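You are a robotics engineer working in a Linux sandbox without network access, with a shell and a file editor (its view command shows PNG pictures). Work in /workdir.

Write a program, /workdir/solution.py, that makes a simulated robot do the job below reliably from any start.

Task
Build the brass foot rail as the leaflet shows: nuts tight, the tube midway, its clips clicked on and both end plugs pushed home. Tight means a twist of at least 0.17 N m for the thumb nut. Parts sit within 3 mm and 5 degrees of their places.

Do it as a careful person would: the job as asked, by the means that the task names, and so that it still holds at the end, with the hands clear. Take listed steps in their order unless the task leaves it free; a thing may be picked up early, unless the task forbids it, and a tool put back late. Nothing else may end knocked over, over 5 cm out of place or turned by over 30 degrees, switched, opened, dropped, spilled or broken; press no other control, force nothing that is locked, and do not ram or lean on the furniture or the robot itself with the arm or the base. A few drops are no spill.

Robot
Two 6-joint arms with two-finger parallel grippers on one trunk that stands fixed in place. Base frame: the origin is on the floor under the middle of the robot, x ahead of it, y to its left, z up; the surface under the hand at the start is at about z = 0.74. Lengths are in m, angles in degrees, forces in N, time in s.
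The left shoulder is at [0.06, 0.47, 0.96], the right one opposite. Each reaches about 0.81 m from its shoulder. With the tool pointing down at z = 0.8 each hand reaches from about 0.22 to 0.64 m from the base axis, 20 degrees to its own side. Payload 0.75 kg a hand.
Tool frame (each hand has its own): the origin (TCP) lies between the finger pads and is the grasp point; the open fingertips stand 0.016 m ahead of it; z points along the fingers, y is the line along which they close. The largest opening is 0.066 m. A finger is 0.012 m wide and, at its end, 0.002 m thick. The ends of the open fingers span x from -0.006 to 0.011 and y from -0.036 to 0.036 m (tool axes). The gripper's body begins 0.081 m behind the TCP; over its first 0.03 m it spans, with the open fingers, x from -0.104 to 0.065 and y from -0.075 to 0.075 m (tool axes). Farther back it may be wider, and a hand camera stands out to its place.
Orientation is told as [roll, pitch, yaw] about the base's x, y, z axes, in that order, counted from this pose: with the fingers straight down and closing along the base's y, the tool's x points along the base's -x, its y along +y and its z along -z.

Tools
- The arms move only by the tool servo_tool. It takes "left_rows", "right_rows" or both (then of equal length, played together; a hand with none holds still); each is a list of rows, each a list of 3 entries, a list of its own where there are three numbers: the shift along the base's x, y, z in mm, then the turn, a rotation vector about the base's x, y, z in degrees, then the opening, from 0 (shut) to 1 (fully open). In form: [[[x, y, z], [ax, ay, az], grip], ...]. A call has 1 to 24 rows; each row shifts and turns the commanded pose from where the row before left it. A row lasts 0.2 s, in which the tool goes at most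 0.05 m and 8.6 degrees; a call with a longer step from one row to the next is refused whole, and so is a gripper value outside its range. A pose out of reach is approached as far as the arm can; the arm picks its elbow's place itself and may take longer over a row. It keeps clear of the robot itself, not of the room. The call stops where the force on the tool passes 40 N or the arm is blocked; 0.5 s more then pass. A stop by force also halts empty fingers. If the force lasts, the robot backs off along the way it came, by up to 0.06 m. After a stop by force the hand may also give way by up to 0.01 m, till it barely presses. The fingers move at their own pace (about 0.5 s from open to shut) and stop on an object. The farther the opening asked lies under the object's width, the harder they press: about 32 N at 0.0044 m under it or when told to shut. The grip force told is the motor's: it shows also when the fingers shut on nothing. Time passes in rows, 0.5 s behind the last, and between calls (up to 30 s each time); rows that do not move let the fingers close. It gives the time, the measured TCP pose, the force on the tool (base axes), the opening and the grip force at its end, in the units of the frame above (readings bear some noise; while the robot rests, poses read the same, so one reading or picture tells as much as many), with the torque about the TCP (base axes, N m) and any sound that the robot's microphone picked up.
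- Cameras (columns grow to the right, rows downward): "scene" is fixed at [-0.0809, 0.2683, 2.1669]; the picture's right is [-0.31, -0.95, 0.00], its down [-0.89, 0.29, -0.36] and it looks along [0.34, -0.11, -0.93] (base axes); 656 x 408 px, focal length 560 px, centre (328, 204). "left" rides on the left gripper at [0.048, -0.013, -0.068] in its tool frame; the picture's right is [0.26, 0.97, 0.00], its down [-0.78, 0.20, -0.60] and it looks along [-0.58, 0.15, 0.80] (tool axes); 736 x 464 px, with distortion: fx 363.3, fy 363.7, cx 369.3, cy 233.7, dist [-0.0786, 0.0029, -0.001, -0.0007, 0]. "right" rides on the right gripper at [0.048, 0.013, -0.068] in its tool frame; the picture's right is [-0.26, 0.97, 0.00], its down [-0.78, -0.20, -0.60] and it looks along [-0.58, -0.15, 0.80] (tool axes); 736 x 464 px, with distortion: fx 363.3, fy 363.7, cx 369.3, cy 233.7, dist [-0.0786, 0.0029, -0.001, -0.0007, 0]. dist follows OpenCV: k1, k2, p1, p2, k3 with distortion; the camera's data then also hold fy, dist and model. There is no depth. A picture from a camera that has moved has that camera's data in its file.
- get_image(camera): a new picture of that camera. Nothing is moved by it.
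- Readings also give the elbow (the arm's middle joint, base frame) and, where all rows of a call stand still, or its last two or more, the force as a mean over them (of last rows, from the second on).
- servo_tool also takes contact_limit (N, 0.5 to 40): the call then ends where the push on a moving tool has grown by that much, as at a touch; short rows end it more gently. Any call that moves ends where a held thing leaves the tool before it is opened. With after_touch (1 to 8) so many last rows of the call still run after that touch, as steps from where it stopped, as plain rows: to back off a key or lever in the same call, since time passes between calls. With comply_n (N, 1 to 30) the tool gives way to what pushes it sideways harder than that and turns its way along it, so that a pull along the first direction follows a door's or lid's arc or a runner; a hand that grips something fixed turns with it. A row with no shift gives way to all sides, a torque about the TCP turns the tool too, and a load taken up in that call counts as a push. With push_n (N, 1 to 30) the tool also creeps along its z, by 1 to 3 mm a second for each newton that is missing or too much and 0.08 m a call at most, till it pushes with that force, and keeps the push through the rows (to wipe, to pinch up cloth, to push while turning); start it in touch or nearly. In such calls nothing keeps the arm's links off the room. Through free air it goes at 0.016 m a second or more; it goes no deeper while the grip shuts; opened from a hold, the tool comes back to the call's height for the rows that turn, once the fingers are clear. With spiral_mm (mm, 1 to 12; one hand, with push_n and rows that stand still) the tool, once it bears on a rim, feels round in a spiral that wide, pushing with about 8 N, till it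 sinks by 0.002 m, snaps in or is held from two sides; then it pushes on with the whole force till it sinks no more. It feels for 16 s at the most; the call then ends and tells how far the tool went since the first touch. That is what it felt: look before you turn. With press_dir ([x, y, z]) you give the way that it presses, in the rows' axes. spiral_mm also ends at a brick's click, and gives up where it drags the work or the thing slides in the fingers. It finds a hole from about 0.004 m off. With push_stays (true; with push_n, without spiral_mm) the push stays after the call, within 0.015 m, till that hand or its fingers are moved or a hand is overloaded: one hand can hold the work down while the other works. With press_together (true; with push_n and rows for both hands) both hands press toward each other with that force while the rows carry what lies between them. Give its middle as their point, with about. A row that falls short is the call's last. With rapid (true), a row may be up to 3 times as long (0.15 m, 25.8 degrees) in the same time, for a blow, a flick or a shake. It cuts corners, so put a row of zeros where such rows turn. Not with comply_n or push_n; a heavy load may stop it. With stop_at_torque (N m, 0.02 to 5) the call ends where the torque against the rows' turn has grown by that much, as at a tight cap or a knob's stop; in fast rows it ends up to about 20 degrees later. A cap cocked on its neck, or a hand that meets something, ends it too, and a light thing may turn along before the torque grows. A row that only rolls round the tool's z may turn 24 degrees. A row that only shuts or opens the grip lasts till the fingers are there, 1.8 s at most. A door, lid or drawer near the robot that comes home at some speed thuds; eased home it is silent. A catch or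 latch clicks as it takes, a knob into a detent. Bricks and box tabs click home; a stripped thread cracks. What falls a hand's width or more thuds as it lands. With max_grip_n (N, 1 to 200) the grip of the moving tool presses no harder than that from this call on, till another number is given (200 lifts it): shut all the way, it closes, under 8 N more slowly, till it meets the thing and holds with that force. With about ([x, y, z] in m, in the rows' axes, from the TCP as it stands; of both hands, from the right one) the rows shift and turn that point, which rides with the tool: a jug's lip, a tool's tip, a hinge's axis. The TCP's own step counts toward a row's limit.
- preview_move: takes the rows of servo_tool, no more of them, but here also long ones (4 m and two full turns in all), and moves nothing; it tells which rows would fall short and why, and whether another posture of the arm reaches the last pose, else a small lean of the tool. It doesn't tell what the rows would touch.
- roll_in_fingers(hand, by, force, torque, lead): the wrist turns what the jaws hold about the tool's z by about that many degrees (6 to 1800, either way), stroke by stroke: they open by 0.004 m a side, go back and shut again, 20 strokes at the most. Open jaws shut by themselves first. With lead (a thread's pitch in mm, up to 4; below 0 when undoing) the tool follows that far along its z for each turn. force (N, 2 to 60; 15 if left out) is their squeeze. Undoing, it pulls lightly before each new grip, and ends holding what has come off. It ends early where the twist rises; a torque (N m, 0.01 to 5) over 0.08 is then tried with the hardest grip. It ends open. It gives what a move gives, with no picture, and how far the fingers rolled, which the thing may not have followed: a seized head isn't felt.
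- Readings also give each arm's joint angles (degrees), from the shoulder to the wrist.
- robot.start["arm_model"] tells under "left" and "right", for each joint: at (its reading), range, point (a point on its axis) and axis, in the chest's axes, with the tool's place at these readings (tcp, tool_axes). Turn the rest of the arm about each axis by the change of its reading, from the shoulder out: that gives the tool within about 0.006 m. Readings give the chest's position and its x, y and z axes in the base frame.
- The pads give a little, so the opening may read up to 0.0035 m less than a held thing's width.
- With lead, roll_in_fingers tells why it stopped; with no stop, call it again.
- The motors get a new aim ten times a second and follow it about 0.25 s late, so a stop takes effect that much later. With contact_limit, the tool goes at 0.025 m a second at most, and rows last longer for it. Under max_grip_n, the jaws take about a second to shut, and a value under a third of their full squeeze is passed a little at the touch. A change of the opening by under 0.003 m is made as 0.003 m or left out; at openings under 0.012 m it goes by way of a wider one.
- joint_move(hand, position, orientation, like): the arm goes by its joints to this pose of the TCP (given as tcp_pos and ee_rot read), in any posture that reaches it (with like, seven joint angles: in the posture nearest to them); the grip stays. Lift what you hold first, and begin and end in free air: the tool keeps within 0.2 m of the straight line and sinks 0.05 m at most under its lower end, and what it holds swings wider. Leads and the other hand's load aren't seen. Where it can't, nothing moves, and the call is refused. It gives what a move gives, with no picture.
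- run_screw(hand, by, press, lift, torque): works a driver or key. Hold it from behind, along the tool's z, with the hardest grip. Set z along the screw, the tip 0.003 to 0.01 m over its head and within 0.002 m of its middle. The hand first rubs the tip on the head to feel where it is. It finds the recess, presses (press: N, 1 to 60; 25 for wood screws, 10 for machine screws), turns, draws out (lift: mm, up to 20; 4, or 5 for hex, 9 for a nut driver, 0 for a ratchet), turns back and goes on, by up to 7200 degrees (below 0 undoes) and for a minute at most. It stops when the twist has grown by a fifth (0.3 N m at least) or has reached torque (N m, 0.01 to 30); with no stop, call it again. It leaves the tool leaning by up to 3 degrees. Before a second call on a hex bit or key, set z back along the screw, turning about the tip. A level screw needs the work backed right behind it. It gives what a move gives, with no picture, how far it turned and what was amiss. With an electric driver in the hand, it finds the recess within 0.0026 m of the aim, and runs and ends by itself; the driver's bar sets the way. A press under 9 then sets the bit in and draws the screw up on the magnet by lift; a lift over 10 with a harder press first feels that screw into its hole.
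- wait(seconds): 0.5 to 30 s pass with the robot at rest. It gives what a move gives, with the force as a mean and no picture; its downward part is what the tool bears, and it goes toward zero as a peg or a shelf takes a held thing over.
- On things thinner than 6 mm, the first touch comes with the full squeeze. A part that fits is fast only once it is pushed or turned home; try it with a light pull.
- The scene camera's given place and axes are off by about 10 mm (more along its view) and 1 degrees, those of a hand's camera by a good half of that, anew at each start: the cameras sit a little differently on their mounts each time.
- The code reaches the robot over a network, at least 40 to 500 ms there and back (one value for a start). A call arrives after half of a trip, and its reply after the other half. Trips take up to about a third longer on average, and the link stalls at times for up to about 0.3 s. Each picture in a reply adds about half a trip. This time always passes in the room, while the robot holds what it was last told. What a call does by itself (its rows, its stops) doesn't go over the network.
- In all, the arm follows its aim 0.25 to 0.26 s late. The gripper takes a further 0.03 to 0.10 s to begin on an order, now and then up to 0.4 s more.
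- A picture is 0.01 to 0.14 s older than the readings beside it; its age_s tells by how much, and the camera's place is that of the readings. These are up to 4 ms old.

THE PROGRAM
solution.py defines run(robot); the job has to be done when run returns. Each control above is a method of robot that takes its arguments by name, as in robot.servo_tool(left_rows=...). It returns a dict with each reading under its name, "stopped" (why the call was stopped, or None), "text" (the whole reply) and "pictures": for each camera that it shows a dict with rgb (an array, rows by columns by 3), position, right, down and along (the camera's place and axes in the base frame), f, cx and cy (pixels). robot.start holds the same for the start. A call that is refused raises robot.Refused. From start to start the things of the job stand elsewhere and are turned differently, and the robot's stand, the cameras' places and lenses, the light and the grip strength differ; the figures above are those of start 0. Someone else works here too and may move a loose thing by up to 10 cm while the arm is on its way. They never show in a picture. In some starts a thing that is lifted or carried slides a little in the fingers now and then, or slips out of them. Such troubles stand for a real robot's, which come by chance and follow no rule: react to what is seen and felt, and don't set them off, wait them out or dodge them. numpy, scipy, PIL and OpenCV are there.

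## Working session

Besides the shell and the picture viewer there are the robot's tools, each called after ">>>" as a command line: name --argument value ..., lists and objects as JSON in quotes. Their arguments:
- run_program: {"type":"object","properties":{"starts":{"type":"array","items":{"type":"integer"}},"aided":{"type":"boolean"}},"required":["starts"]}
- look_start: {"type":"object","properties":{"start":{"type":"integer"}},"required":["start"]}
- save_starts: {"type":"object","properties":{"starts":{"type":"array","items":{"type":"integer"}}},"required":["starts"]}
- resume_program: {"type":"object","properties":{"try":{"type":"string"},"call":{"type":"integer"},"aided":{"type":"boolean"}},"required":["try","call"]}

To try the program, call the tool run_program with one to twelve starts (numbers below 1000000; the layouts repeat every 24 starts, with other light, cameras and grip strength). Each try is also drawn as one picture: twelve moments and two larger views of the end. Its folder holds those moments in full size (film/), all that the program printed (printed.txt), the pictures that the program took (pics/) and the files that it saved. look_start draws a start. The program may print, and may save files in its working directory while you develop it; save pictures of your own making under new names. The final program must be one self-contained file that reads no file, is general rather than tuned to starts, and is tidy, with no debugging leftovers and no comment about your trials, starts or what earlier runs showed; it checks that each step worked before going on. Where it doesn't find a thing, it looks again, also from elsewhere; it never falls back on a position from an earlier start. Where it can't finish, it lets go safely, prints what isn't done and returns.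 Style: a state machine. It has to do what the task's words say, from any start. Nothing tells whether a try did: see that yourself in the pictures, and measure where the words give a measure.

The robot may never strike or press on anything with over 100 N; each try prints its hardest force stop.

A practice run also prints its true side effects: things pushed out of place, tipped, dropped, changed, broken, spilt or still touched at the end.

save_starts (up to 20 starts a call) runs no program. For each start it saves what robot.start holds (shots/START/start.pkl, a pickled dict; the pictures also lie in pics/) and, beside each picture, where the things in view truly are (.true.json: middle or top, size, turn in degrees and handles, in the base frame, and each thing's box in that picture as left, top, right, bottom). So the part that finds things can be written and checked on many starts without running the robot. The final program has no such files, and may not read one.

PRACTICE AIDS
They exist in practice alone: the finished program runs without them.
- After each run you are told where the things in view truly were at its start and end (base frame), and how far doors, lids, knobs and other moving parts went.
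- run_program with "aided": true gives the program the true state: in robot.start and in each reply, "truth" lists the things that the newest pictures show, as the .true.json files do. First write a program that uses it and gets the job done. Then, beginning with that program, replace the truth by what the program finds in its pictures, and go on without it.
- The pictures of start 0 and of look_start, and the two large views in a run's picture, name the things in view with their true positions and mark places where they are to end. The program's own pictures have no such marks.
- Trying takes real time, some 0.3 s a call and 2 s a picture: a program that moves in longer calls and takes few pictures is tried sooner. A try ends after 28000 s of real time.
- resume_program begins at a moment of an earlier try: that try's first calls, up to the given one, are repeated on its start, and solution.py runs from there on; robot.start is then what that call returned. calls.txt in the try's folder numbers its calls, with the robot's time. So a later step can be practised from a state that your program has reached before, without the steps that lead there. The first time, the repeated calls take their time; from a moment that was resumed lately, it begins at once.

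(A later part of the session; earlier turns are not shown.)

```bash
cd /workdir && cat src/55_plan.py && wc -l src/*.py
```

```text
# ---------------------------------------------------------------- choosing grasps

# What it costs to do without the leeway that plans otherwise keep.
TIGHT = 12


class Hold:
    """A way to hold a part: the pads' place on it, the line of closing, and the tool's lean about that line."""

    def __init__(self, point, closing, width, lean, cost=0.0, beyond=0.0):
        ahead = -EY if closing[2] else -EZ
        R = np.c_[np.cross(closing, ahead), closing, ahead] @ turn(EY * lean * DEG)
        self.tool = pose(np.array(point) * MM - R @ (PAD + EZ * beyond * MM), R)
        self.lean, self.width = lean, width * MM
        self.opening = min(self.width + 0.016, Arm.OPENING)
        self.cost, self.rough = cost + min((lean / 45) ** 2, 2), False


def holds_for(kind, upright=True):
    leans = [0] + [s * a for a in (12, 24, 33, 40, 46, 51, *(() if upright else range(60, 181, 15))) for s in BOTH]
    spots = {"block": [((x, 0, 10), EY, 50, abs(x) / 40, 0) for x in (0, 20, -20, 40, -40, 54, -54)],
             "bracket": [((0, 0, 30.5), EX, 23.6, 0, 0)],
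             "clip": [((0, 0, 14), EY, 56, 0, 0), ((0, 0, 9.7), EX, 23.6, 0.5, 23.7)],
             "plug": [((0, 0, 31), EY, 38, 0, 0)],
             "nut": [((0, 0, 8.5), EY, 21.6, 0, 0)]}[kind]
    if not upright:
        spots += {"block": [((x, 0, 9), EZ, 18, 2 + abs(x) / 40, 12) for x in (0, 30, -30)],
                  "bracket": [((x, 0, 2.4), EY, 40, 3, 0) for x in (35, -35)],
                  "clip": [((0, 0, 31.8), EZ, 4.9, 3, 4)],
                  "nut": [((0, 0, 2.8), EY, 21.6, 0.3, 0), ((0, 0, 6), EZ, 12, 3, 2)]}.get(kind, [])
    return [Hold(point, closing, width, lean, cost, beyond) for point, closing, width, cost, beyond in spots for lean in leans]


def backed(T, distance):
    return shifted(T, -T[:3, 2] * distance)


def crowding(room, poses, width, least=2 * MM, least_body=0.0):
    """A cost for the hand's nearness to things at these poses; infinite if it would touch."""
    fingers = min(room.finger_gap(T, width, table=False) for T in poses)
    body = min(room.body_gap(T) for T in poses)
    if fingers < least or body < least_body:
        return np.inf
    return 2 * max(1 - fingers / 0.008, 0) + max(1 - body / 0.012, 0)


def best_reach(arm, room, kind, T_part, hold, out=EZ * 0.04, opening=None, planning=True):
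    """The cheapest tool pose, and its cost, by which an arm holds a part at this pose and draws it out."""
    options, opening = [], opening or hold.opening
    margins = (2 * MM, 0.0) if planning else (0.0, -3 * MM)
    for like in likenesses(kind):
        T = T_part @ like @ hold.tool
        cost = strain(arm, T, planning) if T[2, 2] < 0.5 else np.inf
        if cost < np.inf and carry(T, FINGER_SKIN + FINGER_SIDE * opening / 2)[:, 2].min() > TABLE_Z - 3 * MM + margins[0]:
            options.append((cost + 0.3 * sum(strain(arm, near, planning) for near in (shifted(T, out), backed(T, 0.055))), T))
    best = np.inf, None
    for cost, T in sorted(options, key=lambda option: option[0]):
        if cost >= best[0]:
            break
        cost += crowding(room, [T], opening, *margins)
        if cost < best[0]:
            cost += crowding(room, [backed(T, 0.012), backed(T, 0.025), backed(T, 0.05), shifted(T, out / 2)], opening, *margins) / 2
            best = min(best, (cost, T), key=lambda option: option[0])
    return best


class Place:
    """Where a part belongs. It goes in against its own z, meets its seat `clear` from home, and is let go `short` of it.

    It counts as in its seat up to `most` from home.
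    """

    def __init__(self, rig, kind, home, clear=0.0, short=0.0, most=2.5 * MM, host=None):
        self.rig, self.kind, self.home, self.host = rig, kind, home, host
        self.clear, self.short, self.most = clear, short, most
        self.part, self.finished, self.tries, self.turns, self.sank = None, False, 0, 0.0, False

    @property
    def base(self):
        """What the part sits on, if that is there; else the board."""
        return self.host.part if self.host and self.host.part else self.rig.board

    def at(self, out=0.0):
        """The part's pose that far from home."""
        base = self.base.T if self.base is self.rig.board else self.base.T @ inv(self.host.home)
        return base @ self.home @ pose(EZ * out)

    @property
    def axis(self):
        return self.at()[:3, 2]

    def reach(self, arm, room, hold, planning=True):
        return best_reach(arm, room, self.kind, self.at(self.short), hold, self.axis * (self.clear - self.short + 0.024),
                          self.opening(hold), planning)

    def opening(self, hold):
        return min(hold.opening, hold.width + (0.007 if self.kind == "nut" else 0.013))

    def fill(self, part):
        self.part, self.tries, self.turns, self.finished = part, 0, 0.0, self.kind in ("block", "bracket")
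        part.put(inv(self.base.T) @ self.at(self.short), [0.6, 0.6, 0.6, 0.3, 0.3, 0.3], self.base)

    def miss(self, part):
        """How far a part is from home, along the place's axes, and by what angle it is off."""
        T = inv(self.at()) @ part.T
        return T[:3, 3], angle_between(T[:3, 2], EZ) if self.kind in ROUND else norm(turn_of(T[:3, :3]))


def lay_out(rig):
    """The places of all parts, in the leaflet's order."""
    blocks = [Place(rig, "block", pose((s * PAIR_X, 0, BLOCK_Z)), STUD_TOP - BLOCK_Z) for s in BOTH]
    brackets = [Place(rig, "bracket", pose((s * PAIR_X, 0, BRACKET_Z)), STUD_TOP - BRACKET_Z) for s in BOTH]
    nuts = [Place(rig, "nut", pose((x, 0, PLATE_Z)), STUD_TOP - PLATE_Z, THREAD_Z - PLATE_Z + MM, 12 * MM) for x in STUD_X]
    tube = Place(rig, "tube", pose((0, 0, AXIS_Z - TUBE_RADIUS)))
    clips = [Place(rig, "clip", pose((s * PAIR_X, 0, AXIS_Z - CLIP_AXIS)), CLIP_AXIS, 4 * MM, 8 * MM, bracket)
             for s, bracket in zip(BOTH, brackets)]
    plugs = [Place(rig, "plug", pose((s * (TUBE_HALF - SPIGOT), 0, AXIS_Z), turn(EY * s * np.pi / 2)),
                   SPIGOT, 7 * MM, 23 * MM, tube) for s in BOTH]
    return blocks + brackets + nuts + [tube] + clips + plugs


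class Leg:
    """One carry: the part, the arm, its hold, the tool's pose at the grasp, and where it is put down, if not fitted."""

    def __init__(self, cost, part, arm, hold, grasp=None, rest=None):
        self.cost, self.part, self.arm, self.hold, self.grasp, self.rest = cost, part, arm, hold, grasp, rest


def hold_cost(rig, arm, hold):
    """A hold grows dearer with each setback that it has met."""
    return hold.cost + 0.7 * rig.failed.count((arm, hold.lean, hold.width))


def cheapest(legs, count=1):
    return sorted((leg for leg in legs if leg.cost < np.inf), key=lambda leg: leg.cost)[:count]


def grasps_of(rig, part, room, T_part=None, arms=None):
    """All ways to pick a part up, the cheapest first."""
    T_part, legs = part.T if T_part is None else T_part, []
    for arm, hold in itertools.product(arms or rig.arms, holds_for(part.kind, T_part[2, 2] > 0.9)):
        cost, T = best_reach(arm, room, part.kind, T_part, hold)
        legs.append(Leg(cost + hold_cost(rig, arm, hold), part, arm, hold, T))
    return cheapest(legs, len(legs))


def plan_leg(rig, place):
    """The next carry that brings some loose part toward a place, or None. One that lies in the place comes first."""
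    in_the_way = [part for part in rig.ready(place.kind) if norm(part.p - place.at()[:3, 3]) < 1.5 * part.shape.radius + 0.01
                  and part.p[2] > TABLE_Z + 0.01]
    parts, room, endings = in_the_way or rig.ready(place.kind), rig.room(*in_the_way), {}
    grasps = [leg for part in parts for leg in grasps_of(rig, part, rig.room(part))]

    def ending(arm, hold):
        key = arm, hold.tool.tobytes()
        if key not in endings:
            cost = place.reach(arm, room, hold)[0]
            endings[key] = hold_cost(rig, arm, hold) + (cost if cost < np.inf else TIGHT + place.reach(arm, room, hold, False)[0])
        return endings[key]

    legs = cheapest(Leg(leg.cost + ending(leg.arm, leg.hold), leg.part, leg.arm, leg.hold, leg.grasp) for leg in grasps)
    if legs and legs[0].cost <= 6:
        return legs[0]
    takers = cheapest((Leg(ending(arm, hold), None, arm, hold) for arm in rig.arms for hold in holds_for(place.kind)), 60)
    for part in parts:
        steep = [leg for leg in grasps if leg.part is part and abs(leg.hold.lean) < 55]
        legs += plan_relay(rig, steep, takers, rig.room(part), 0.0115)
    for part in parts if takers and not legs else ():
        legs += plan_turning(rig, [leg for leg in grasps if leg.part is part]) or plan_grab(rig, part)
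    return (cheapest(legs) or [None])[0]


def plan_relay(rig, grasps, takers, later_room, margin, tip=UPRIGHT):
    """The best carry, if any, that puts a part down, tipped as given, where one of the takers can pick it up."""
    if not grasps or not takers:
        return []
    part, relays = grasps[0].part, []
    room = rig.room(part)

    def least(legs, room, rest):
        best = np.inf, None
        for leg in legs:
            if leg.cost < best[0]:
                best = min(best, (leg.cost + best_reach(leg.arm, room, part.kind, rest, leg.hold)[0], leg), key=lambda pair: pair[0])
        return best

    for rest in resting_places(rig, part, [room, later_room], margin, grasps[0].arm, takers[0].arm, tip):
        cost, leg = least(grasps, room, rest)
        if leg is not None:
            relays += cheapest([Leg(3 + cost + least(takers, later_room, rest)[0], part, leg.arm, leg.hold, leg.grasp, rest)])
        if len(relays) >= 15:
            break
    return cheapest(relays)


def plan_turning(rig, grasps):
    """A carry, if any, that lets a fallen part drop upright on a free spot, or at least lays it there nearer to upright."""
    if not grasps:
        return []
    part, arm = grasps[0].part, grasps[0].arm
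    grasps = [leg for leg in grasps if leg.arm is arm]
    for tip in LEANS[part.kind] + TIPS[part.kind] + [(180, 0, 0)] * (part.kind == "nut"):
        holds = [hold for hold in holds_for(part.kind, False) if 30 < norm(tip) - abs(hold.lean) < 65]
        takers = grasps if tip in LEANS[part.kind] else cheapest((Leg(hold.cost, None, arm, hold) for hold in holds), 20)
        R = turn(np.array(tip) * DEG)
        level = [leg for leg in grasps if min((R @ like[:3, :3] @ leg.hold.tool[:3, 2])[2] for like in likenesses(part.kind)) < -0.55]
        legs = plan_relay(rig, level, takers, rig.room(part), 0.029, tip)
        if legs:
            return legs
    return []


def plan_grab(rig, part):
    """A carry, if any, that takes a hemmed-in part to a free spot, gripped roughly from whichever side has room."""
    room, grabs = rig.room(part), []
    for yaw, lean, (aside, rise) in itertools.product(range(0, 360, 15), range(-48, 49, 12), ((0, 3), (0, 7), (5, 3), (-5, 3))):
        frame = flat_pose(*carry(part.T, part.shape.middle), yaw * DEG)
        across = carry(inv(frame) @ part.T, part.shape.hull)[:, 1] / MM
        hold = Hold((aside, (across.max() + across.min()) / 2, rise), EY, np.ptp(across), lean, (abs(aside) + rise) / 4)
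        hold.tool, hold.opening, hold.rough = inv(part.T) @ frame @ hold.tool, hold.width + 0.008, True
        for arm in rig.arms if hold.opening < Arm.OPENING else ():
            cost, T = best_reach(arm, room, None, part.T, hold)
            grabs.append(Leg(cost + hold_cost(rig, arm, hold), part, arm, hold, T))
    takers = [Leg(hold.cost, None, arm, hold) for arm in rig.arms for hold in holds_for(part.kind, False)]
    return plan_relay(rig, cheapest(grabs, 12), cheapest(takers, len(takers)), room, 0.029, turn_of(part.T[:3, :3]) / DEG)


def surely_table(rig, point):
    """Whether a point is well within the table top that surrounds the clamped board."""
    return bool((np.abs(point - rig.board.p)[:2] < (0.265, 0.52)).all())


def footprint(part, T):
    """Points under a part at pose T, a little over what it lies on."""
    points = carry(T, part.shape.hull)
    points[:, 2] = points[:, 2].min() + 0.012
    return thin_out(points, 4 * MM)


def resting_places(rig, part, rooms, margin, giver, taker, tip=UPRIGHT):
    """Free poses on the table or the board's middle, those first that both arms reach best."""
    spots = [np.array([x, y, TABLE_Z]) for x in rig.board.p[0] + np.arange(-0.26, 0.1, 0.0125) for y in np.arange(-0.48, 0.49, 0.03)]
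    spots = [spot for spot in spots if surely_table(rig, spot)]
    spots += [] if any(tip) else [carry(rig.board.T, (0, y, BOARD_TOP)) for y in (-0.02, 0.02)]

    def awkwardness(spot):
        far = [norm((spot - arm.linkage.shoulder)[:2]) for arm in (giver, taker)]
        return sum(((d - 0.45) / 0.15) ** 2 for d in far) + 0.2 * norm(spot - part.p)

    stance = lying(part.kind, tip, -TABLE_Z)
    points, count = footprint(part, stance), 0
    for spot in sorted(spots, key=awkwardness):
        for yaw in range(0, 360 if any(tip) else 1 if part.kind in ROUND else 180, 30):
            T = flat_pose(*spot, yaw * DEG)
            if all(room.gap_to(carry(T, points), table=False) > margin for room in rooms):
                count += 1
                yield T @ stance
        if count > 250:
            return


def room_for(rig, places, part):
    """The room as it may be at a part's turn, when the places up to those of its kind are filled."""
    earlier = list(itertools.takewhile(lambda place: place.kind != part.kind, places))
    room = rig.room(part, *[other for place in earlier for other in rig.loose(place.kind)])
    room.bodies += [(SHAPES[place.kind], inv(place.at())) for place in places if place in earlier or place.kind == part.kind]
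    return room


# ---------------------------------------------------------------- drawing parts nearer

FINGERTIP = np.array([[-1, 0, 16], [9, 0, 16]]) * MM
HOLES = {"nut": [(0, 0, 0.012)], "block": [(s * 0.05, 0, 0.0181) for s in BOTH], "bracket": [(s * 0.05, 0, 0.0047) for s in BOTH]}


class Drag:
    """Drawing a part over the table by the shut fingertips' corner, set in one of its holes."""

    def __init__(self, cost, part, arm, hole, poses, end):
        self.cost, self.part, self.arm, self.hole, self.poses, self.end = cost, part, arm, hole, poses, end


def best_hook(arm, room, point, stances, easiest=30):
    """Of some (swing, lean, flip) in degrees, the cheapest to set the fingertips' corner in a hole: cost, pose, stance."""
    bearing, best = np.arctan2(*(point - arm.linkage.shoulder)[1::-1]), (np.inf, None, None)
    for stance in stances:
        swing, lean, flip = np.array(stance) * DEG
        R = turn(EZ * (bearing + swing)) @ turn(-EY * lean) @ turn(EZ * flip) @ TOOL_DOWN
        corners = FINGERTIP @ R.T
        T = pose(point - EZ * 1.5 * MM - corners[corners[:, 2].argmin()], R)
        cost = strain(arm, T) + 0.3 * strain(arm, backed(T, 0.055)) + 0.2 * abs(lean - easiest * DEG) + 0.1 * abs(swing)
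        if cost < best[0]:
            best = min(best, (cost + crowding(room, [T], 0, 0.5 * MM), T, stance), key=lambda hook: hook[0])
    return best


def trailed(T, hole, step):
    """A part's pose after its hole is drawn on by a small step; the rest of it trails behind."""
    point = carry(T, hole)
    swing = np.cross(unit((point - T[:3, 3]) * [1, 1, 0]), step) / 0.08 * (hole[0] != 0)
    return pose(point + step, turn(swing)) @ pose(-point) @ T


def plan_drag(rig, part):
    """The best way to draw an upright part to where it can be picked up, or None."""
    room, points, drags = rig.room(part), footprint(part, np.eye(4)), []
    least_gap = min(room.gap_to(carry(part.T, points), False) - 2 * MM, 4 * MM)
    changes = np.array(list(itertools.product((0, -5, 5), (0, -3, 3), (0,))))
    for arm, hole in itertools.product(rig.arms, HOLES.get(part.kind, ()) if part.stands_on_table else ()):
        first = best_hook(arm, room, carry(part.T, hole), itertools.product(range(-60, 61, 10), range(18, 50, 3), (0, 180)))
        for heading in yaw_of(rig.board.T) + np.arange(0, 360, 15) * DEG if first[0] < np.inf else ():
            T, hooks, step = part.T, [first], turn(EZ * heading) @ EX * 0.01
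            for count in range(1, 24):
                T = trailed(T, hole, step)
                if room.gap_to(carry(T, points), False) < least_gap or not surely_table(rig, T[:3, 3]):
                    break
                hooks.append(best_hook(arm, room, carry(T, hole), hooks[-1][2] + changes))
                cost = max(hook[0] for hook in hooks) + 0.1 * count
                if cost >= min([drag.cost for drag in drags] + [np.inf]):
                    break
                if count % 2 == 0:
                    drags += [Drag(cost + leg.cost, part, arm, hole, [hook[1] for hook in hooks], T)
                              for leg in grasps_of(rig, part, room, T, [arm])[:1]]
    return (cheapest(drags) or [None])[0]


def plan_clearing(rig, places):
    """A carry or a drag that brings a part out of where the rail would stand in the way of picking it up."""
    blocked = []
    for part in rig.ready():
        if part.kind != "tube":
            later = room_for(rig, places, part)
            cost = min([leg.cost for leg in grasps_of(rig, part, later)] + [np.inf])
            if cost > 4:
                grasps = grasps_of(rig, part, rig.room(part))
                blocked.append((grasps[0].cost if grasps else np.inf, cost, part, grasps, later))
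    for now, cost, part, grasps, later in sorted(blocked, key=lambda entry: entry[0]):
        drag = plan_drag(rig, part) if now > 5.5 else None
        if drag is not None and drag.cost < now + 2:
            return drag
        if now < cost - 1:
            takers = [Leg(hold.cost, None, grasps[0].arm, hold) for hold in holds_for(part.kind)]
            for leg in plan_relay(rig, [leg for leg in grasps if abs(leg.hold.lean) < 55], cheapest(takers, 15), later, 0.029):
                return leg
        if cost == np.inf and not part.stands_on_table:
            for leg in plan_turning(rig, grasps) or plan_grab(rig, part):
                return leg
    return None
    80 src/00_head.py
   121 src/10_shapes.py
    84 src/12_kit.py
   122 src/20_picture.py
   246 src/30_model.py
   203 src/35_find.py
    56 src/40_kin.py
   144 src/45_arm.py
    76 src/47_room.py
   274 src/50_rig.py
   298 src/52_survey.py
   350 src/55_plan.py
   253 src/60_carry.py
   128 src/70_nuts.py
   197 src/80_tube.py
   179 src/90_job.py
  2811 total
```

```bash
cd /workdir && cat src/60_carry.py
```

```text
# ---------------------------------------------------------------- picking up, putting down and fitting

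def approach(rig, arm, part, T, opening):
    """Brings the hand before a loose part and looks again; gives the motion by which the part lies otherwise than thought."""
    before, rig.last_seen = part.T, part.p
    park(rig, rig.other(arm))
    for view in (backed(T, 0.055), view_of(rig, arm, *part.p[:2], 0.2, 0, part.p[2])):
        if view is not None:
            rig.travel({arm: view}, opening)
            part.stir(4, 5)
            share = observe(rig, rig.picture(arm), part).get(part, 0)
            log('  approach', part.kind, arm.name, round(share, 2), gap(before, part.T) / U)
            if share > 0.3:
                break
    else:
        part.sure = False
        raise Trouble(f"the {part.kind} is not where it was")
    motion = part.T @ inv(before)
    if strain(arm, motion @ T, planning=False) + crowding(rig.room(part), [motion @ T], opening, -0.5 * MM, -4 * MM) == np.inf:
        raise Trouble(f"the hand has no room at the {part.kind}")
    if arm.adrift or norm(gap(arm.T, backed(motion @ T, 0.055))[:3]) > 0.02:
        rig.travel({arm: backed(motion @ T, 0.055)})
    return motion


def grasp(rig, leg):
    arm, hold, part = leg.arm, leg.hold, leg.part
    T = approach(rig, arm, part, leg.grasp, hold.opening) @ leg.grasp
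    rig.glide(arm, backed(T, 0.022))
    rig.settle({arm: backed(T, 0.022)}, (1.5, 1.5, 2.5), tries=3, most=5 * MM)
    rig.glide(arm, shifted(T, EZ * 0.5 * MM))
    rig.settle({arm: shifted(T, EZ * 0.5 * MM)}, (1, 1, 1), tries=4, most=3.5 * MM)
    log('  at', gap(T, arm.T) / U)
    rig.set_grip(0, arm)
    log('  width', arm.width, gap(T, arm.T) / U)
    if hold.rough and arm.width > 0.009:
        hold.width = arm.width + 0.0015
    if abs(arm.width + 0.0015 - hold.width) > min(0.005, hold.width / 2):
        rig.set_grip(hold.opening, arm)
        rig.lose(part)
        raise Trouble(f"the fingers missed the {part.kind}")
    local = inv(T) @ part.T
    local[[0, 2], 3] = (inv(arm.T) @ part.T)[[0, 2], 3]
    part.put(local, [0.6, 0.3, 0.6, 0.5, 0.7, 0.5], arm)
    arm.held, arm.hold, arm.weight, part.merit = part, hold, WEIGHT[part.kind], 0.55
    rig.glide(arm, arm.true_at(rig.raised(arm, arm.q, 0.045, max(0.585, arm.linkage.stretch(arm.T)))), rest=2)
    if not hold.rough:
        check_hold(rig, arm)


def see_hold(rig, picture, references=()):
    """Measures how the part sits in the fingers, and how the hand stands to some fitted things; tells whether it could.

    That the part has slid a little, or far, is believed only where it explains the picture clearly better.
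    """
    arm, model = picture.camera.parent, rig.model
    part, x, P, trials = arm.held, model.x, model.P, []
    before = part.local  # dev
    for slide, sink, tip, doubt in ((0.15, 0, 0.2, 0), (1.5, 1.5, 3, 0.1), (2.5, 6, 10, 0.15)):
        model.x, model.P = x.copy(), P.copy()
        part.loosen([slide, slide / 5, slide, tip / 4, tip, tip / 4])
        part.loosen_along(arm.T[2, :3] * [1, 0, 1] * sink)
        share = rig.measure(picture, [part, *references], 0.25)[part]
        log('    trial', slide, round(share, 2), gap(before, part.local) / U)
        if not trials or part.shape.distance(carry(inv(part.local), [PAD]))[0] < 3 * MM:
            trials.append((share - doubt, share, model.x, model.P))
        if sink and max(trial[0] for trial in trials) > 0.75 * part.merit:
            break
    _, share, model.x, model.P = max(trials, key=lambda trial: trial[0])
    log('  hold', part.kind, round(share, 2), gap(before, part.local) / U, 'width', arm.width)
    if share > 0.27:
        arm.hold.tool, part.merit = inv(part.local), max(share, 0.45)
    return share > 0.27


def check_hold(rig, arm, references=()):
    if not see_hold(rig, rig.picture(arm), references):
        raise Trouble(f"the {arm.held.kind} can't be made out in the fingers")


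def tool_for(arm, T_part):
    """The tool's pose that gives the held part this pose."""
    return T_part @ inv(arm.held.local)


def turn_frame(arm, T_part, T_tool):
    """Takes that likeness of the held part for its frame which has pose T_part when the tool is at T_tool."""
    part = arm.held
    if T_tool is None:
        raise Trouble(f"the {part.kind} is not held so that it can be set in place")
    part.base = part.base @ min(likenesses(part.kind), key=lambda like: norm(gap(T_tool @ part.local @ like, T_part)[3:]))
    arm.hold.tool = inv(part.local)


def withdraw(rig, arm, push=None):
    """Draws an empty hand back along its fingers; where it catches on something, it is lifted off that."""
    if rig.glide(arm, backed(arm.T, 0.055), push=push, rest=2, may_stop=True):
        rig.glide(arm, shifted(arm.T, EZ * 0.035), push=0 * EZ)
        raise Trouble("the hand caught on something")


def release(rig, arm, opening):
    rig.last_seen, arm.held, arm.weight = arm.held.p, None, 0.0
    rig.set_grip(opening, arm)
    withdraw(rig, arm)


def put_down(rig, arm, rest):
    """Sets the held part down. One that is left to tip over, or may have turned in a rough grip, has to be looked for."""
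    part = arm.held
    turn_frame(arm, rest, best_reach(arm, rig.room(), part.kind, rest, arm.hold, planning=False)[1])
    rig.travel({arm: shifted(tool_for(arm, rest), EZ * 0.03)})
    picture = rig.picture(arm)
    if see_hold(rig, picture):
        observe(rig, picture)
    else:
        rig.dropped.add(part.kind)
    if rig.room().gap_to(footprint(part, rest), table=False) < 2 * MM:
        raise Trouble(f"the spot for the {part.kind} is not free")
    rig.glide(arm, shifted(tool_for(arm, rest), EZ * 0.008))
    arm.weight = 0.0
    rig.glide(arm, tool_for(arm, rest), push=-1.5 * EZ, speed=0.15)
    log('  put down', gap(rest, part.T) / U)
    part.merit = 0.3
    part.lay(pose((*part.p[:2], rest[2, 3]), turn(EZ * yaw_of(part.T @ inv(rest))) @ rest[:3, :3]), 3, 3)
    release(rig, arm, arm.hold.opening)
    if 0.5 < rest[2, 2] < 0.99 or arm.hold.rough and rest[2, 2] > -0.99:
        rig.lose(part)


def put_aside(rig, arm):
    """Sets a held part down on a free spot, upright if that can be done."""
    part, room = arm.held, rig.room()
    for margin, tip in [(0.025, UPRIGHT), (0.01, UPRIGHT)] + [(0.029, tip) for tip in LEANS[part.kind] + TIPS[part.kind]]:
        legs = (Leg(best_reach(arm, room, part.kind, rest, arm.hold, planning=False)[0], part, arm, arm.hold, rest=rest)
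                for rest in resting_places(rig, part, [room], margin, arm, arm, tip))
        for leg in cheapest(itertools.islice((leg for leg in legs if leg.cost < np.inf), 40)):
            return put_down(rig, arm, leg.rest)
    raise Trouble(f"there is no spot for the {part.kind}")


def let_go(rig):
    """Lowers what the hands hold onto whatever is below, opens them and draws them back."""
    arms = [arm for arm in rig.arms if arm.held is not None]
    part, room = arms[0].held, rig.room()
    points = carry(part.T, part.shape.hull)
    fall = next(d for d in np.arange(0, 1, 2 * MM) if room.gap_to(points - EZ * d) < MM
                or min(room.arm_gap(arm, arm.joints_for(shifted(arm.T, -EZ * d)), arm.width, None) for arm in arms) < MM)
    rig.glide_all({arm: shifted(arm.T, -EZ * fall) for arm in arms}, speed=0.2, may_stop=True)
    rig.lose(part)
    rig.set_grip(arms[0].hold.opening, *arms)
    rig.glide_all({arm: backed(arm.T, 0.055) for arm in arms})


def draw_nearer(rig, drag):
    arm, part = drag.arm, drag.part
    hole = carry(part.T, drag.hole)
    shift = carry(approach(rig, arm, part, drag.poses[0], 0), hole) - hole
    poses = [shifted(T, shift) for T in drag.poses]
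    rig.glide(arm, shifted(poses[0], EZ * 0.006))
    rig.settle({arm: shifted(poses[0], EZ * 0.006)}, (0.8, 0.8, 1.5), FINGERTIP.mean(0))
    rig.glide(arm, poses[0], push=-2 * EZ, speed=0.15)
    log('  hooked', gap(poses[0], arm.T) / U)
    rig.play(rig.lines({arm: poses[1:]}, pushes={arm: -2.5 * EZ}, rest=1), 0.12)
    log('  drawn', gap(poses[-1], arm.T) / U)
    part.lay(shifted(drag.end, shift), 8, 10)
    rig.last_seen = part.p
    rig.dropped.add(part.kind)
    rig.glide(arm, shifted(arm.T, EZ * 0.012), rest=0)
    rig.glide(arm, backed(arm.T, 0.06), rest=2)
    observe(rig, rig.picture(arm))


def line_up(rig, arm, place, out):
    """Holds the part that far before its place, and looks at both."""
    T = tool_for(arm, place.at(out))
    if strain(arm, T, planning=False) == np.inf:
        raise Trouble(f"the {place.kind} has turned too far in the fingers")
    (rig.glide(arm, T, rest=2) if norm(arm.p - T[:3, 3]) < 0.025 else rig.travel({arm: T}))
    if place.kind == "plug":
        place.host.part.loosen([1.5, 0, 0, 0, 0, 0])
    check_hold(rig, arm, rig.fitted_near(place.at()[:3, 3]))


def fit(rig, arm, place):
    """Threads the held part onto its studs or into its seat and lets it go there."""
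    part = arm.held
    turn_frame(arm, place.at(), place.reach(arm, rig.room(), arm.hold, planning=False)[1])
    line_up(rig, arm, place, place.clear + 0.024)
    entered = max(place.clear - 0.008, place.short)
    push, play, lag = (0 * EZ, 2 * MM, 2.7 * MM) if place.kind == "plug" else (-EZ, 3 * MM, (place.clear - entered) / 2)
    slack, veer = 0.6 + 0.9 * np.abs(place.axis), np.zeros(3)
    for x, y in ((0, 0), (0, 0), (0, 1), (0, -1), (1, 0), (-1, 0), (1, 1), (-1, -1), (1, -1), (-1, 1)):
        line_up(rig, arm, place, place.clear + 0.007)

        def tool_at(out):
            return tool_for(arm, place.at(out) @ pose(np.array([x, y, 0]) * 1.1 * MM - veer))

        rig.settle({arm: tool_at(place.clear + 0.003)}, slack, part.local[:3, 3])
        log('  settled', gap(place.at(), part.T) / U)
        rig.glide(arm, tool_at(entered), push=push, speed=0.15, rest=2)
        log('  entered', gap(place.at(), part.T) / U)
        check_hold(rig, arm, rig.fitted_near(place.at()[:3, 3]))
        miss, angle = place.miss(part)
        log('  miss', miss / MM, angle / DEG, 'want', entered / MM)
        if miss[2] < entered + lag and norm(miss[:2]) < play and angle < 5 * DEG:
            if place.kind != "plug":
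                arm.weight = 0.0
            if entered > place.short:
                rig.glide(arm, tool_at(place.short), push=push, speed=0.2, rest=2)
                log('  home', gap(place.at(), part.T) / U)
            if place.kind != "plug" or norm(place.miss(part)[0][:2]) < 3 * MM:
                break
        veer = np.clip(miss * [0.3, 0.3, 0], -1.3 * MM, 1.3 * MM)
    else:
        rig.glide(arm, shifted(arm.T, place.axis * 0.03))
        raise Trouble(f"the {place.kind} does not go into its place")
    place.fill(part)
    release(rig, arm, place.opening(arm.hold))
    check_place(rig, arm, place)


def see_seat(rig, picture, place):
    """Measures a fitted part; tells whether the picture shows it in its seat."""
    part = place.part
    part.loosen(np.r_[0.3 + 2.5 * np.abs(place.home[:3, 2]), [0.3] * 3])
    shares = rig.measure(picture, rig.fitted_near(part.p), 0.25)
    miss, angle = place.miss(part)
    play = 1 + max(miss[2], 0) / 0.01
    log('  check', place.kind, [(p.kind, round(s, 2)) for p, s in shares.items()], miss / MM, angle / DEG)
    return shares[part] > 0.25 and miss[2] < place.most and norm(miss[:2]) < 3 * MM * play and angle < 5 * DEG * play


def check_place(rig, arm, place):
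    """Gives how far a fitted part is from home. One that no view shows in its seat counts as loose again."""
    part, stand = place.part, arm.T
    if see_seat(rig, rig.picture(arm), place):
        return place.miss(part)[0][2]
    views = [view_of(rig, arm, *part.p[:2], distance, swing, part.p[2])
             for distance, swing in ((0.18, 0), (0.2, 50), (0.2, -50), (0.27, 20), (0.3, -20))]
    for view in [view for view in views if view is not None][:2]:
        rig.travel({arm: view})
        if see_seat(rig, rig.picture(arm), place):
            rig.travel({arm: stand})
            return place.miss(part)[0][2]
    place.part, place.finished, rig.last_seen = None, False, part.p
    rig.dropped.add(place.kind)
    part.put(part.T, [3, 3, 4, 4, 4, 4])
    part.sure = False
    raise Trouble(f"the {place.kind} is not in its place")
```

```bash
cd /workdir && cat src/00_head.py src/10_shapes.py src/12_kit.py src/90_job.py
```

```text
"""Builds the brass foot rail: blocks, brackets, nuts, tube, clips, plugs.

All lengths are in metres and all angles in radians unless a name says otherwise.
Poses are 4 x 4 matrices. Every part's frame has its origin in the middle of its
underside as it first stands on the table.
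"""
import functools
import itertools

import cv2
import numpy as np
from scipy.optimize import linprog
from scipy.spatial.transform import Rotation

MM = 1e-3
DEG = np.pi / 180
TABLE_Z = 0.74
HANDS = ("left", "right")
EX, EY, EZ = np.eye(3)
TOOL_DOWN = np.diag([-1.0, 1.0, -1.0])


# ---------------------------------------------------------------- poses

def norm(v):
    return float(np.linalg.norm(v))


def unit(v):
    return v / np.maximum(np.linalg.norm(v, axis=-1, keepdims=True), 1e-12)


def turn(vector):
    return cv2.Rodrigues(np.asarray(vector, float))[0]


def turn_of(R):
    return Rotation.from_matrix(R).as_rotvec()


def pose(p=(0, 0, 0), R=None):
    T = np.eye(4)
    T[:3, 3] = p
    if R is not None:
        T[:3, :3] = R
    return T


def flat_pose(x, y, z, yaw):
    return pose((x, y, z), turn(EZ * yaw))


def inv(T):
    return pose(-T[:3, :3].T @ T[:3, 3], T[:3, :3].T)


def carry(T, points):
    return np.asarray(points, float) @ T[:3, :3].T + T[:3, 3]


def shifted(T, shift):
    return pose(T[:3, 3] + shift, T[:3, :3])


def gap(A, B):
    """The shift and the turn, in the outer frame, that take pose A to pose B."""
    return np.r_[B[:3, 3] - A[:3, 3], turn_of(B[:3, :3] @ A[:3, :3].T)]


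def moved(T, step):
    return pose(T[:3, 3] + step[:3], turn(step[3:]) @ T[:3, :3])


def yaw_of(T):
    return float(np.arctan2(T[1, 0], T[0, 0]))


def angle_between(a, b):
    return float(np.arccos(np.clip(unit(a) @ unit(b), -1, 1)))


# ---------------------------------------------------------------- shapes

TABLE, WALNUT, OAK, BRASS, STEEL, BLACK, PAPER, NOT_BLACK, ANY = range(9)


def loft(sections, caps=True):
    """The outward faces of a solid swept through equally long closed outlines."""
    s = np.asarray(sections, float)
    n = s.shape[1]
    faces = [np.array([a[j], a[(j + 1) % n], b[(j + 1) % n], b[j]])
             for a, b in zip(s, s[1:]) for j in range(n)]
    if caps:
        faces += [s[0][::-1], s[-1]]
    volume = sum(np.linalg.det(f[[0, i, i + 1]]) for f in faces for i in range(1, len(f) - 1))
    return faces if volume > 0 else [f[::-1] for f in faces]


def box(x, y, z):
    return loft([[(x[0], y[0], level), (x[1], y[0], level), (x[1], y[1], level), (x[0], y[1], level)] for level in z])


def lathe(profile, at=(0, 0, 0), axis="z", span=(0, 360), sides=32):
    """A closed (radius, height) profile swept round an axis."""
    r, h = np.asarray(profile, float).T
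    order = [0, 1, 2] if axis == "z" else [2, 0, 1]
    sections = [np.c_[r * np.cos(a), r * np.sin(a), h][:, order] + at
                for a in np.linspace(span[0] * DEG, span[1] * DEG, sides + 1)]
    return loft(sections, caps=span[1] - span[0] < 360)


def ring(inner, outer, low, high, **where):
    return lathe([(inner, low), (outer, low), (outer, high), (inner, high)], **where)


def hole(radius, x, z):
    return ring(0, radius, z - 0.02, z + 0.02, at=(x, 0, 0), sides=20), ANY


def thin_out(points, cell):
    return points[np.unique(points // cell, axis=0, return_index=True)[1]]


def solid_round(corners):
    """Middle and half size of the box round some corners, and its axis if a cylinder holds them too."""
    middle, half = (corners.max(0) + corners.min(0)) / 2, np.ptp(corners, axis=0) / 2
    for axis in (2, 0):
        if np.hypot(*np.delete(corners - middle, axis, 1).T).max() < 1.02 * np.delete(half, axis).min():
            return middle, half, axis
    return middle, half, None


class Shape:
    """A mesh, given in millimetres, with sample points along all its edges."""

    def __init__(self, pieces, step=1.01, exact_above=-np.inf):
        triangles, stuff, samples = [], [], []
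        for faces, material in pieces:
            edges = {}
            for face in faces:
                area = np.cross(face, np.roll(face, -1, 0)).sum(0)
                if norm(area) < 1e-6:
                    continue
                for i in range(1, len(face) - 1):
                    if norm(np.cross(face[i] - face[0], face[i + 1] - face[0])) > 1e-6:
                        triangles.append(face[[0, i, i + 1]])
                        stuff.append(material)
                for a, b in zip(face, np.roll(face, -1, 0)):
                    key = tuple(sorted([tuple(a.round(4)), tuple(b.round(4))]))
                    edges.setdefault(key, []).append(unit(area))
            for (a, b), normals in edges.items():
                a, b = np.array(a), np.array(b)
                if len(normals) != 2 or norm(b - a) < 0.3 or normals[0] @ normals[1] > 0.9999:
                    continue
                count = max(1, round(norm(b - a) / step))
                samples += [np.r_[(a + (b - a) * (i + 0.5) / count) * MM, unit(b - a),
                                  normals[0], normals[1], material] for i in range(count)]
        self.triangles = np.array(triangles) * MM
        self.stuff, self.material = np.array(stuff), pieces[0][1]
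        samples = np.array(samples)
        self.points, self.tangents, self.side_a, self.side_b = np.split(samples[:, :12], 4, 1)
        self.point_stuff = samples[:, 12].astype(int)
        self.sharp = (self.side_a * self.side_b).sum(1) < 0.75
        self.exact = self.points[:, 2] > exact_above * MM
        self.corners = np.unique(self.triangles.reshape(-1, 3).round(6), axis=0)
        self.low, self.high = self.corners.min(0), self.corners.max(0)
        self.middle = (self.low + self.high) / 2
        self.radius = norm(self.high - self.low) / 2
        self.solids = [solid_round(np.vstack(faces) * MM) for faces, _ in pieces if np.ptp(np.vstack(faces)[:, 2]) > 0.1]
        self.hull = thin_out(np.r_[self.corners, self.points], 5 * MM)

    def distance(self, points):
        """How far points in the shape's frame are from the boxes and cylinders round its pieces."""
        least = np.full(len(points), np.inf)
        for middle, half, axis in self.solids:
            out = np.abs(points - middle) - half
            if axis is not None:
                across = [i for i in range(3) if i != axis]
                out = np.c_[out[:, axis], np.hypot(*(points - middle)[:, across].T) - half[across[0]]]
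            least = np.minimum(least, np.sqrt((np.maximum(out, 0) ** 2).sum(1)) + np.minimum(out.max(1), 0))
        return least

    def cast(self, origin, rays):
        """Distance to the first face along each unit ray, and that face's material."""
        depth, stuff = np.full(len(rays), np.inf), np.full(len(rays), ANY)
        to_middle = self.middle - origin
        near = np.flatnonzero(to_middle @ to_middle - (rays @ to_middle) ** 2 < self.radius ** 2)
        a, b, c = np.moveaxis(self.triangles - origin, 1, 0)
        normal = np.cross(b - a, c - a)
        front = np.flatnonzero((normal * a).sum(1) < 0)
        if len(near) and len(front):
            a, b, c, normal = a[front], b[front], c[front], normal[front]
            d = rays[near]
            i, j = np.nonzero((d @ np.cross(a, b).T <= 0) & (d @ np.cross(b, c).T <= 0)
                              & (d @ np.cross(c, a).T <= 0))
            t = (normal[j] * a[j]).sum(1) / (normal[j] * d[i]).sum(1)
            order = np.argsort(-t)
            depth[near[i[order]]] = t[order]
            stuff[near[i[order]]] = self.stuff[front[j[order]]]
        return depth, stuff


BOTH = (-1, 1)


def board_shape():
    stud = [(0, 19.9), (2.85, 19.9), (2.85, 58.4), (2.15, 59.7), (0, 59.7)]
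    return Shape([(box((-229.8, 229.8), (-54.8, 54.8), (0, 19.9)), WALNUT)]
                 + [(lathe(stud, at=(x, 0, 0), sides=16), STEEL) for x in (-185, -85, 85, 185)]
                 + [(box((-12, 12), (s * 54.8, s * 77), (0, 1.5)), STEEL) for s in BOTH], step=1.51)


def block_shape():
    return Shape([(box((-70, 70), (-24.9, 24.9), (0, 18.1)), OAK)] + [hole(3.7, s * 50, 18.1) for s in BOTH])


def bracket_shape():
    post = [(0, 4.7), (16, 4.7), (10.6, 8.5), (10.6, 29.6), (0, 29.6)]
    return Shape([(box((-64, 64), (-19.9, 19.9), (0, 4.7)), BRASS), (lathe(post, sides=24), BRASS),
                  (ring(19.4, 24.4, -11.8, 11.8, at=(0, 0, 52), axis="x", span=(180, 360), sides=16), BRASS)]
                 + [(box((s * 8.2, s * 11.8), (t * 23.4, t * 27.7), (41.5, 51.9)), BRASS) for s in BOTH for t in BOTH]
                 + [hole(3.6, s * 50, 4.7) for s in BOTH])


def nut_shape():
    """Its knurled wall mirrors what is round it, so only its faces have a colour of their own."""
    wall = [(0, 0.02), (10.85, 0.02), (11.1, 1.5), (11.1, 10.5), (10.85, 11.98), (0, 11.98)]
    return Shape([(ring(0, 10.85, z, z + 0.02, sides=24), STEEL) for z in (11.98, 0)]
                 + [(lathe(wall, sides=24), ANY), hole(3.5, 0, 12), hole(3.5, 0, 0)])


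def tube_shape():
    return Shape([(ring(16.5, 19, -220, 220, at=(0, 0, 19), axis="x", sides=48), BRASS)], step=3.01)


def clip_shape():
    return Shape([(ring(19.7, 24.6, -11.8, 11.8, at=(0, 0, 9.7), axis="x", span=(0, 180), sides=16), BRASS)]
                 + [(box((-7.3, 7.3), (s * 23.4, s * 28), (0, 17.4)), BRASS) for s in BOTH])


def plug_shape():
    dome = [(19 * np.cos(a), 35.2 + 9.8 * np.sin(a)) for a in np.linspace(0, np.pi / 2, 7)]
    return Shape([(lathe([(0, 0), (14.15, 0), (15.6, 3), (15.6, 26.7), (19, 26.7)] + dome), BRASS)])


def finger_shape(side):
    cuts = [(15.2, -1.05, 8.95, 8.95, 1.16, -0.27, -0.27), (-18.8, -12.4, 15.4, 16, 15.7, 2.7, 3.4),
            (-45, -25, 30, 30, 22, 4, 4), (-62, -25, 32, 32, 24, 4, 4)]
    sections = [[(back, side * pad_back, z), (pad_front, side * pad, z), (front, side * outer, z), (back, side * outer, z)]
                for z, back, pad_front, front, outer, pad_back, pad in cuts]
    return Shape([(loft(sections), BLACK)], exact_above=-17)


def leaflet_shape():
    """The leaning leaflet; the hands also keep out of the room behind it, where its prop stands."""
    shape = Shape([(loft([[(x, 96, 0), (x, -37, 265), (x, -38, 265), (x, 95, 0)] for x in (-210, 210)]), PAPER)], step=5.01)
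    shape.solids = [(np.array([0, -z / 4, z + 5]) * MM, np.array([210, 96 - z / 4, 5]) * MM, None) for z in range(0, 265, 10)]
    shape.low[1] = -0.096
    return shape


def tube_rests_shape():
    return Shape([(box((s * 125, s * 155), (-32, 32), (0, 22)), OAK) for s in BOTH], step=5.01)


def trunk_shape():
    """The slab that carries the arms, from the chest."""
    return Shape([(box((-300, 184), (-640, 640), (-260, -121)), BLACK)], step=100)


SHAPES = {"board": board_shape(), "block": block_shape(), "bracket": bracket_shape(), "nut": nut_shape(),
          "tube": tube_shape(), "clip": clip_shape(), "plug": plug_shape(), "leaflet": leaflet_shape(),
          "tube rests": tube_rests_shape(), "trunk": trunk_shape(), "finger+": finger_shape(1), "finger-": finger_shape(-1)}
# The middle and the half sides, in mm, of the face by which a big thing is found, and how far ahead it is looked for.
FACES = {"board": ((0, 0, 20), (230, 0, 0), (0, 55, 0)), "tube": ((0, 0, 19), (220, 0, 0), (0, 19, 0)),
         "leaflet": ((0, 29, 132), (210, 0, 0), (0, -66, 132))}
AHEAD = {"board": 0.52, "tube": 0.42, "leaflet": 0.76}
KIT = {"block": 2, "bracket": 2, "nut": 4, "tube": 1, "clip": 2, "plug": 2}
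ROUND = ("nut", "plug")
WEIGHT = {"block": 0.5, "bracket": 0.9, "nut": 0.1, "tube": 3.6, "clip": 0.3, "plug": 0.35}

# Heights over the table, and places along the board and the tube.
BOARD_TOP, BLOCK_Z, BRACKET_Z, PLATE_Z, THREAD_Z, STUD_TOP, AXIS_Z = np.array([20, 22.3, 40.7, 45.4, 52, 60, 92.6]) * MM
PAIR_X, STUD_X = 0.135, (-0.185, -0.085, 0.085, 0.185)
TUBE_HALF, TUBE_RADIUS, SPIGOT, PLUG_HEIGHT, CLIP_AXIS, CLIP_TOP = np.array([220, 19, 26.7, 45, 9.7, 34.3]) * MM


# ---------------------------------------------------------------- the job

class Job:
    """The state machine: each state is a method that gives the name of the next one."""

    def __init__(self, robot):
        self.rig, self.places, self.place, self.leg = Rig(robot), [], None, None
        self.clearings, self.relays, self.setbacks, self.most_done = 0, 0, 0, 0

    def places_of(self, kind):
        return [place for place in self.places if place.kind == kind]

    def find_board(self):
        rig = self.rig
        calibrate_cameras(rig)
        for look in (find_big_things, survey):
            look(rig)
            if unseen(rig):
                raise Trouble(f"the {unseen(rig)[0]} can't be seen")
        for tube in rig.loose("tube"):
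            rig.obstacles.append(Part(rig.model, "tube rests"))
            rig.obstacles[-1].put(flat_pose(*tube.p[:2], TABLE_Z, yaw_of(tube.T)), [0] * 6)
        self.places = lay_out(rig)
        return "find_parts"

    def find_parts(self):
        rig = self.rig
        if "tube" in missing(rig):
            park(rig, *rig.arms)
            find_big_things(rig)
        empty = [(place, place.at(0.7 * place.short)) for place in self.places if place.part is None]
        search(rig, 20 * np.sin(self.setbacks), [(place.kind, T) for place, T in empty])
        for place, T in empty:
            for part in [part for part in rig.loose(place.kind) if apart(place.kind, part.T, T) < 6 * MM][:1]:
                place.fill(part)
        return "clear"

    def clear(self):
        move = plan_clearing(self.rig, self.places) if self.clearings < 16 else None
        if move is None:
            return "choose"
        self.clearings += 1
        log('clearing', type(move).__name__, move.part.kind, move.part.p, move.arm.name, round(move.cost, 1))
        if isinstance(move, Drag):
            draw_nearer(self.rig, move)
        else:
            self.leg = move
            grasp(self.rig, move)
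            put_down(self.rig, move.arm, move.rest)
        return "find_parts"

    def clips_on(self):
        return sum(place.finished for place in self.places_of("clip"))

    def choose(self):
        if self.clips_on() > self.rig.clicks:
            for place in self.places_of("clip"):
                place.finished, place.tries = False, 0
        self.leg = None
        for place in self.places:
            self.place = place
            if place.part is None:
                return "lay" if place.kind == "tube" else "fetch"
            if place.kind in ("nut", "clip") and not place.finished and place.tries < 5:
                return "tighten" if place.kind == "nut" else "snap"
        return "leave" if all(place.finished for place in self.places_of("plug")) else "press"

    def fetch(self):
        rig, place = self.rig, self.place
        if place.kind == "plug":
            view_ends(rig, place.host)
            check_tube(rig, place.host, 10)
        self.leg = leg = plan_leg(rig, place)
        if leg is None:
            for part in rig.loose(place.kind):
                part.sure = False
            rig.dropped.add(place.kind)
            raise Trouble(f"no {place.kind} can be picked up")
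        log('leg', place.kind, leg.part.p, leg.arm.name, leg.hold.lean, round(leg.hold.width * 1e3), round(leg.cost, 1), None if leg.rest is None else leg.rest[:3, 3])
        grasp(rig, leg)
        if leg.rest is None:
            return "insert"
        put_down(rig, leg.arm, leg.rest)
        self.relays += 1
        if self.relays % 5 == 0:
            raise Trouble(f"the {place.kind} gets no nearer to its place")
        return "fetch" if leg.part in rig.parts else "find_parts"

    def insert(self):
        fit(self.rig, next(arm for arm in self.rig.arms if arm.held), self.place)
        return "choose"

    def tighten(self):
        self.place.tries += 1
        tighten_nut(self.rig, self.place)
        self.place.finished = True
        return "choose"

    def snap(self):
        self.place.tries += 1
        press_clip(self.rig, self.place)
        if self.rig.clicks <= self.clips_on():
            raise Trouble("the clip did not click")
        self.place.finished = True
        return "choose"

    def lay(self):
        if not self.rig.ready("tube"):
            raise Trouble("the tube can't be seen")
        lay_tube(self.rig, self.place)
        return "choose"

    def press(self):
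        press_plugs(self.rig, self.places_of("tube")[0], self.places_of("plug"))
        return "inspect"

    def inspect(self):
        rig, tube, plugs = self.rig, self.places_of("tube")[0], self.places_of("plug")
        view_ends(rig, tube)
        off = check_tube(rig, tube)
        seams = [check_place(rig, arm, place) for arm, place in zip((rig.right, rig.left), plugs)]
        tube.finished = abs(off) < 1.5 * MM
        for place in plugs:
            place.finished = tube.finished and max(seams) < 1.5 * MM
        if not plugs[0].finished:
            raise Trouble("the tube is not midway, or a plug is not home")
        return "choose"

    def recover(self):
        for arm in self.rig.arms:
            arm.adrift = True
        free_hands(self.rig, self.setbacks % 3 > 0)
        return "find_parts" if self.places else "find_board"

    def leave(self):
        free_hands(self.rig, False)
        park(self.rig, *self.rig.arms)
        return None

    def step(self, state):
        """Runs one state; after too many setbacks with no gain the job is given up."""
        done = sum((place.part is not None) + place.finished for place in self.places)
        if done > self.most_done:
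            self.most_done, self.relays, self.setbacks = done, 0, 0
        try:
            return getattr(self, state)()
        except Exception as trouble:
            if not isinstance(trouble, Trouble): log('Traceback', __import__('traceback').format_exc())
            print(f"{state}: {trouble}")
            if self.leg is not None:
                self.rig.failed.append((self.leg.arm, self.leg.hold.lean, self.leg.hold.width))
            self.leg, self.setbacks = None, self.setbacks + 1
            return "recover" if self.setbacks < 9 else "leave" if self.setbacks < 12 else None

    def report(self):
        left = [place.kind for place in self.places if not place.finished] if self.places else list(KIT)
        print("not done: " + ", ".join(left) if left else "the foot rail is built")


def free_hands(rig, with_choice):
    """Draws the hands back from whatever they are at, and sets down what they hold: on a chosen spot, or just below."""
    for arm in rig.arms:
        if arm.held is None:
            if rig.room().finger_gap(arm.T, arm.width) < 0.015:
                withdraw(rig, arm, 0 * EZ)
        elif with_choice and arm.held.kind != "tube":
            rig.glide(arm, shifted(arm.T, EZ * 0.02), push=0 * EZ)
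            put_aside(rig, arm)
        else:
            let_go(rig)


def run(robot):
    job, state = Job(robot), "find_board"
    while state:
        state = job.step(state)
    job.report()
```

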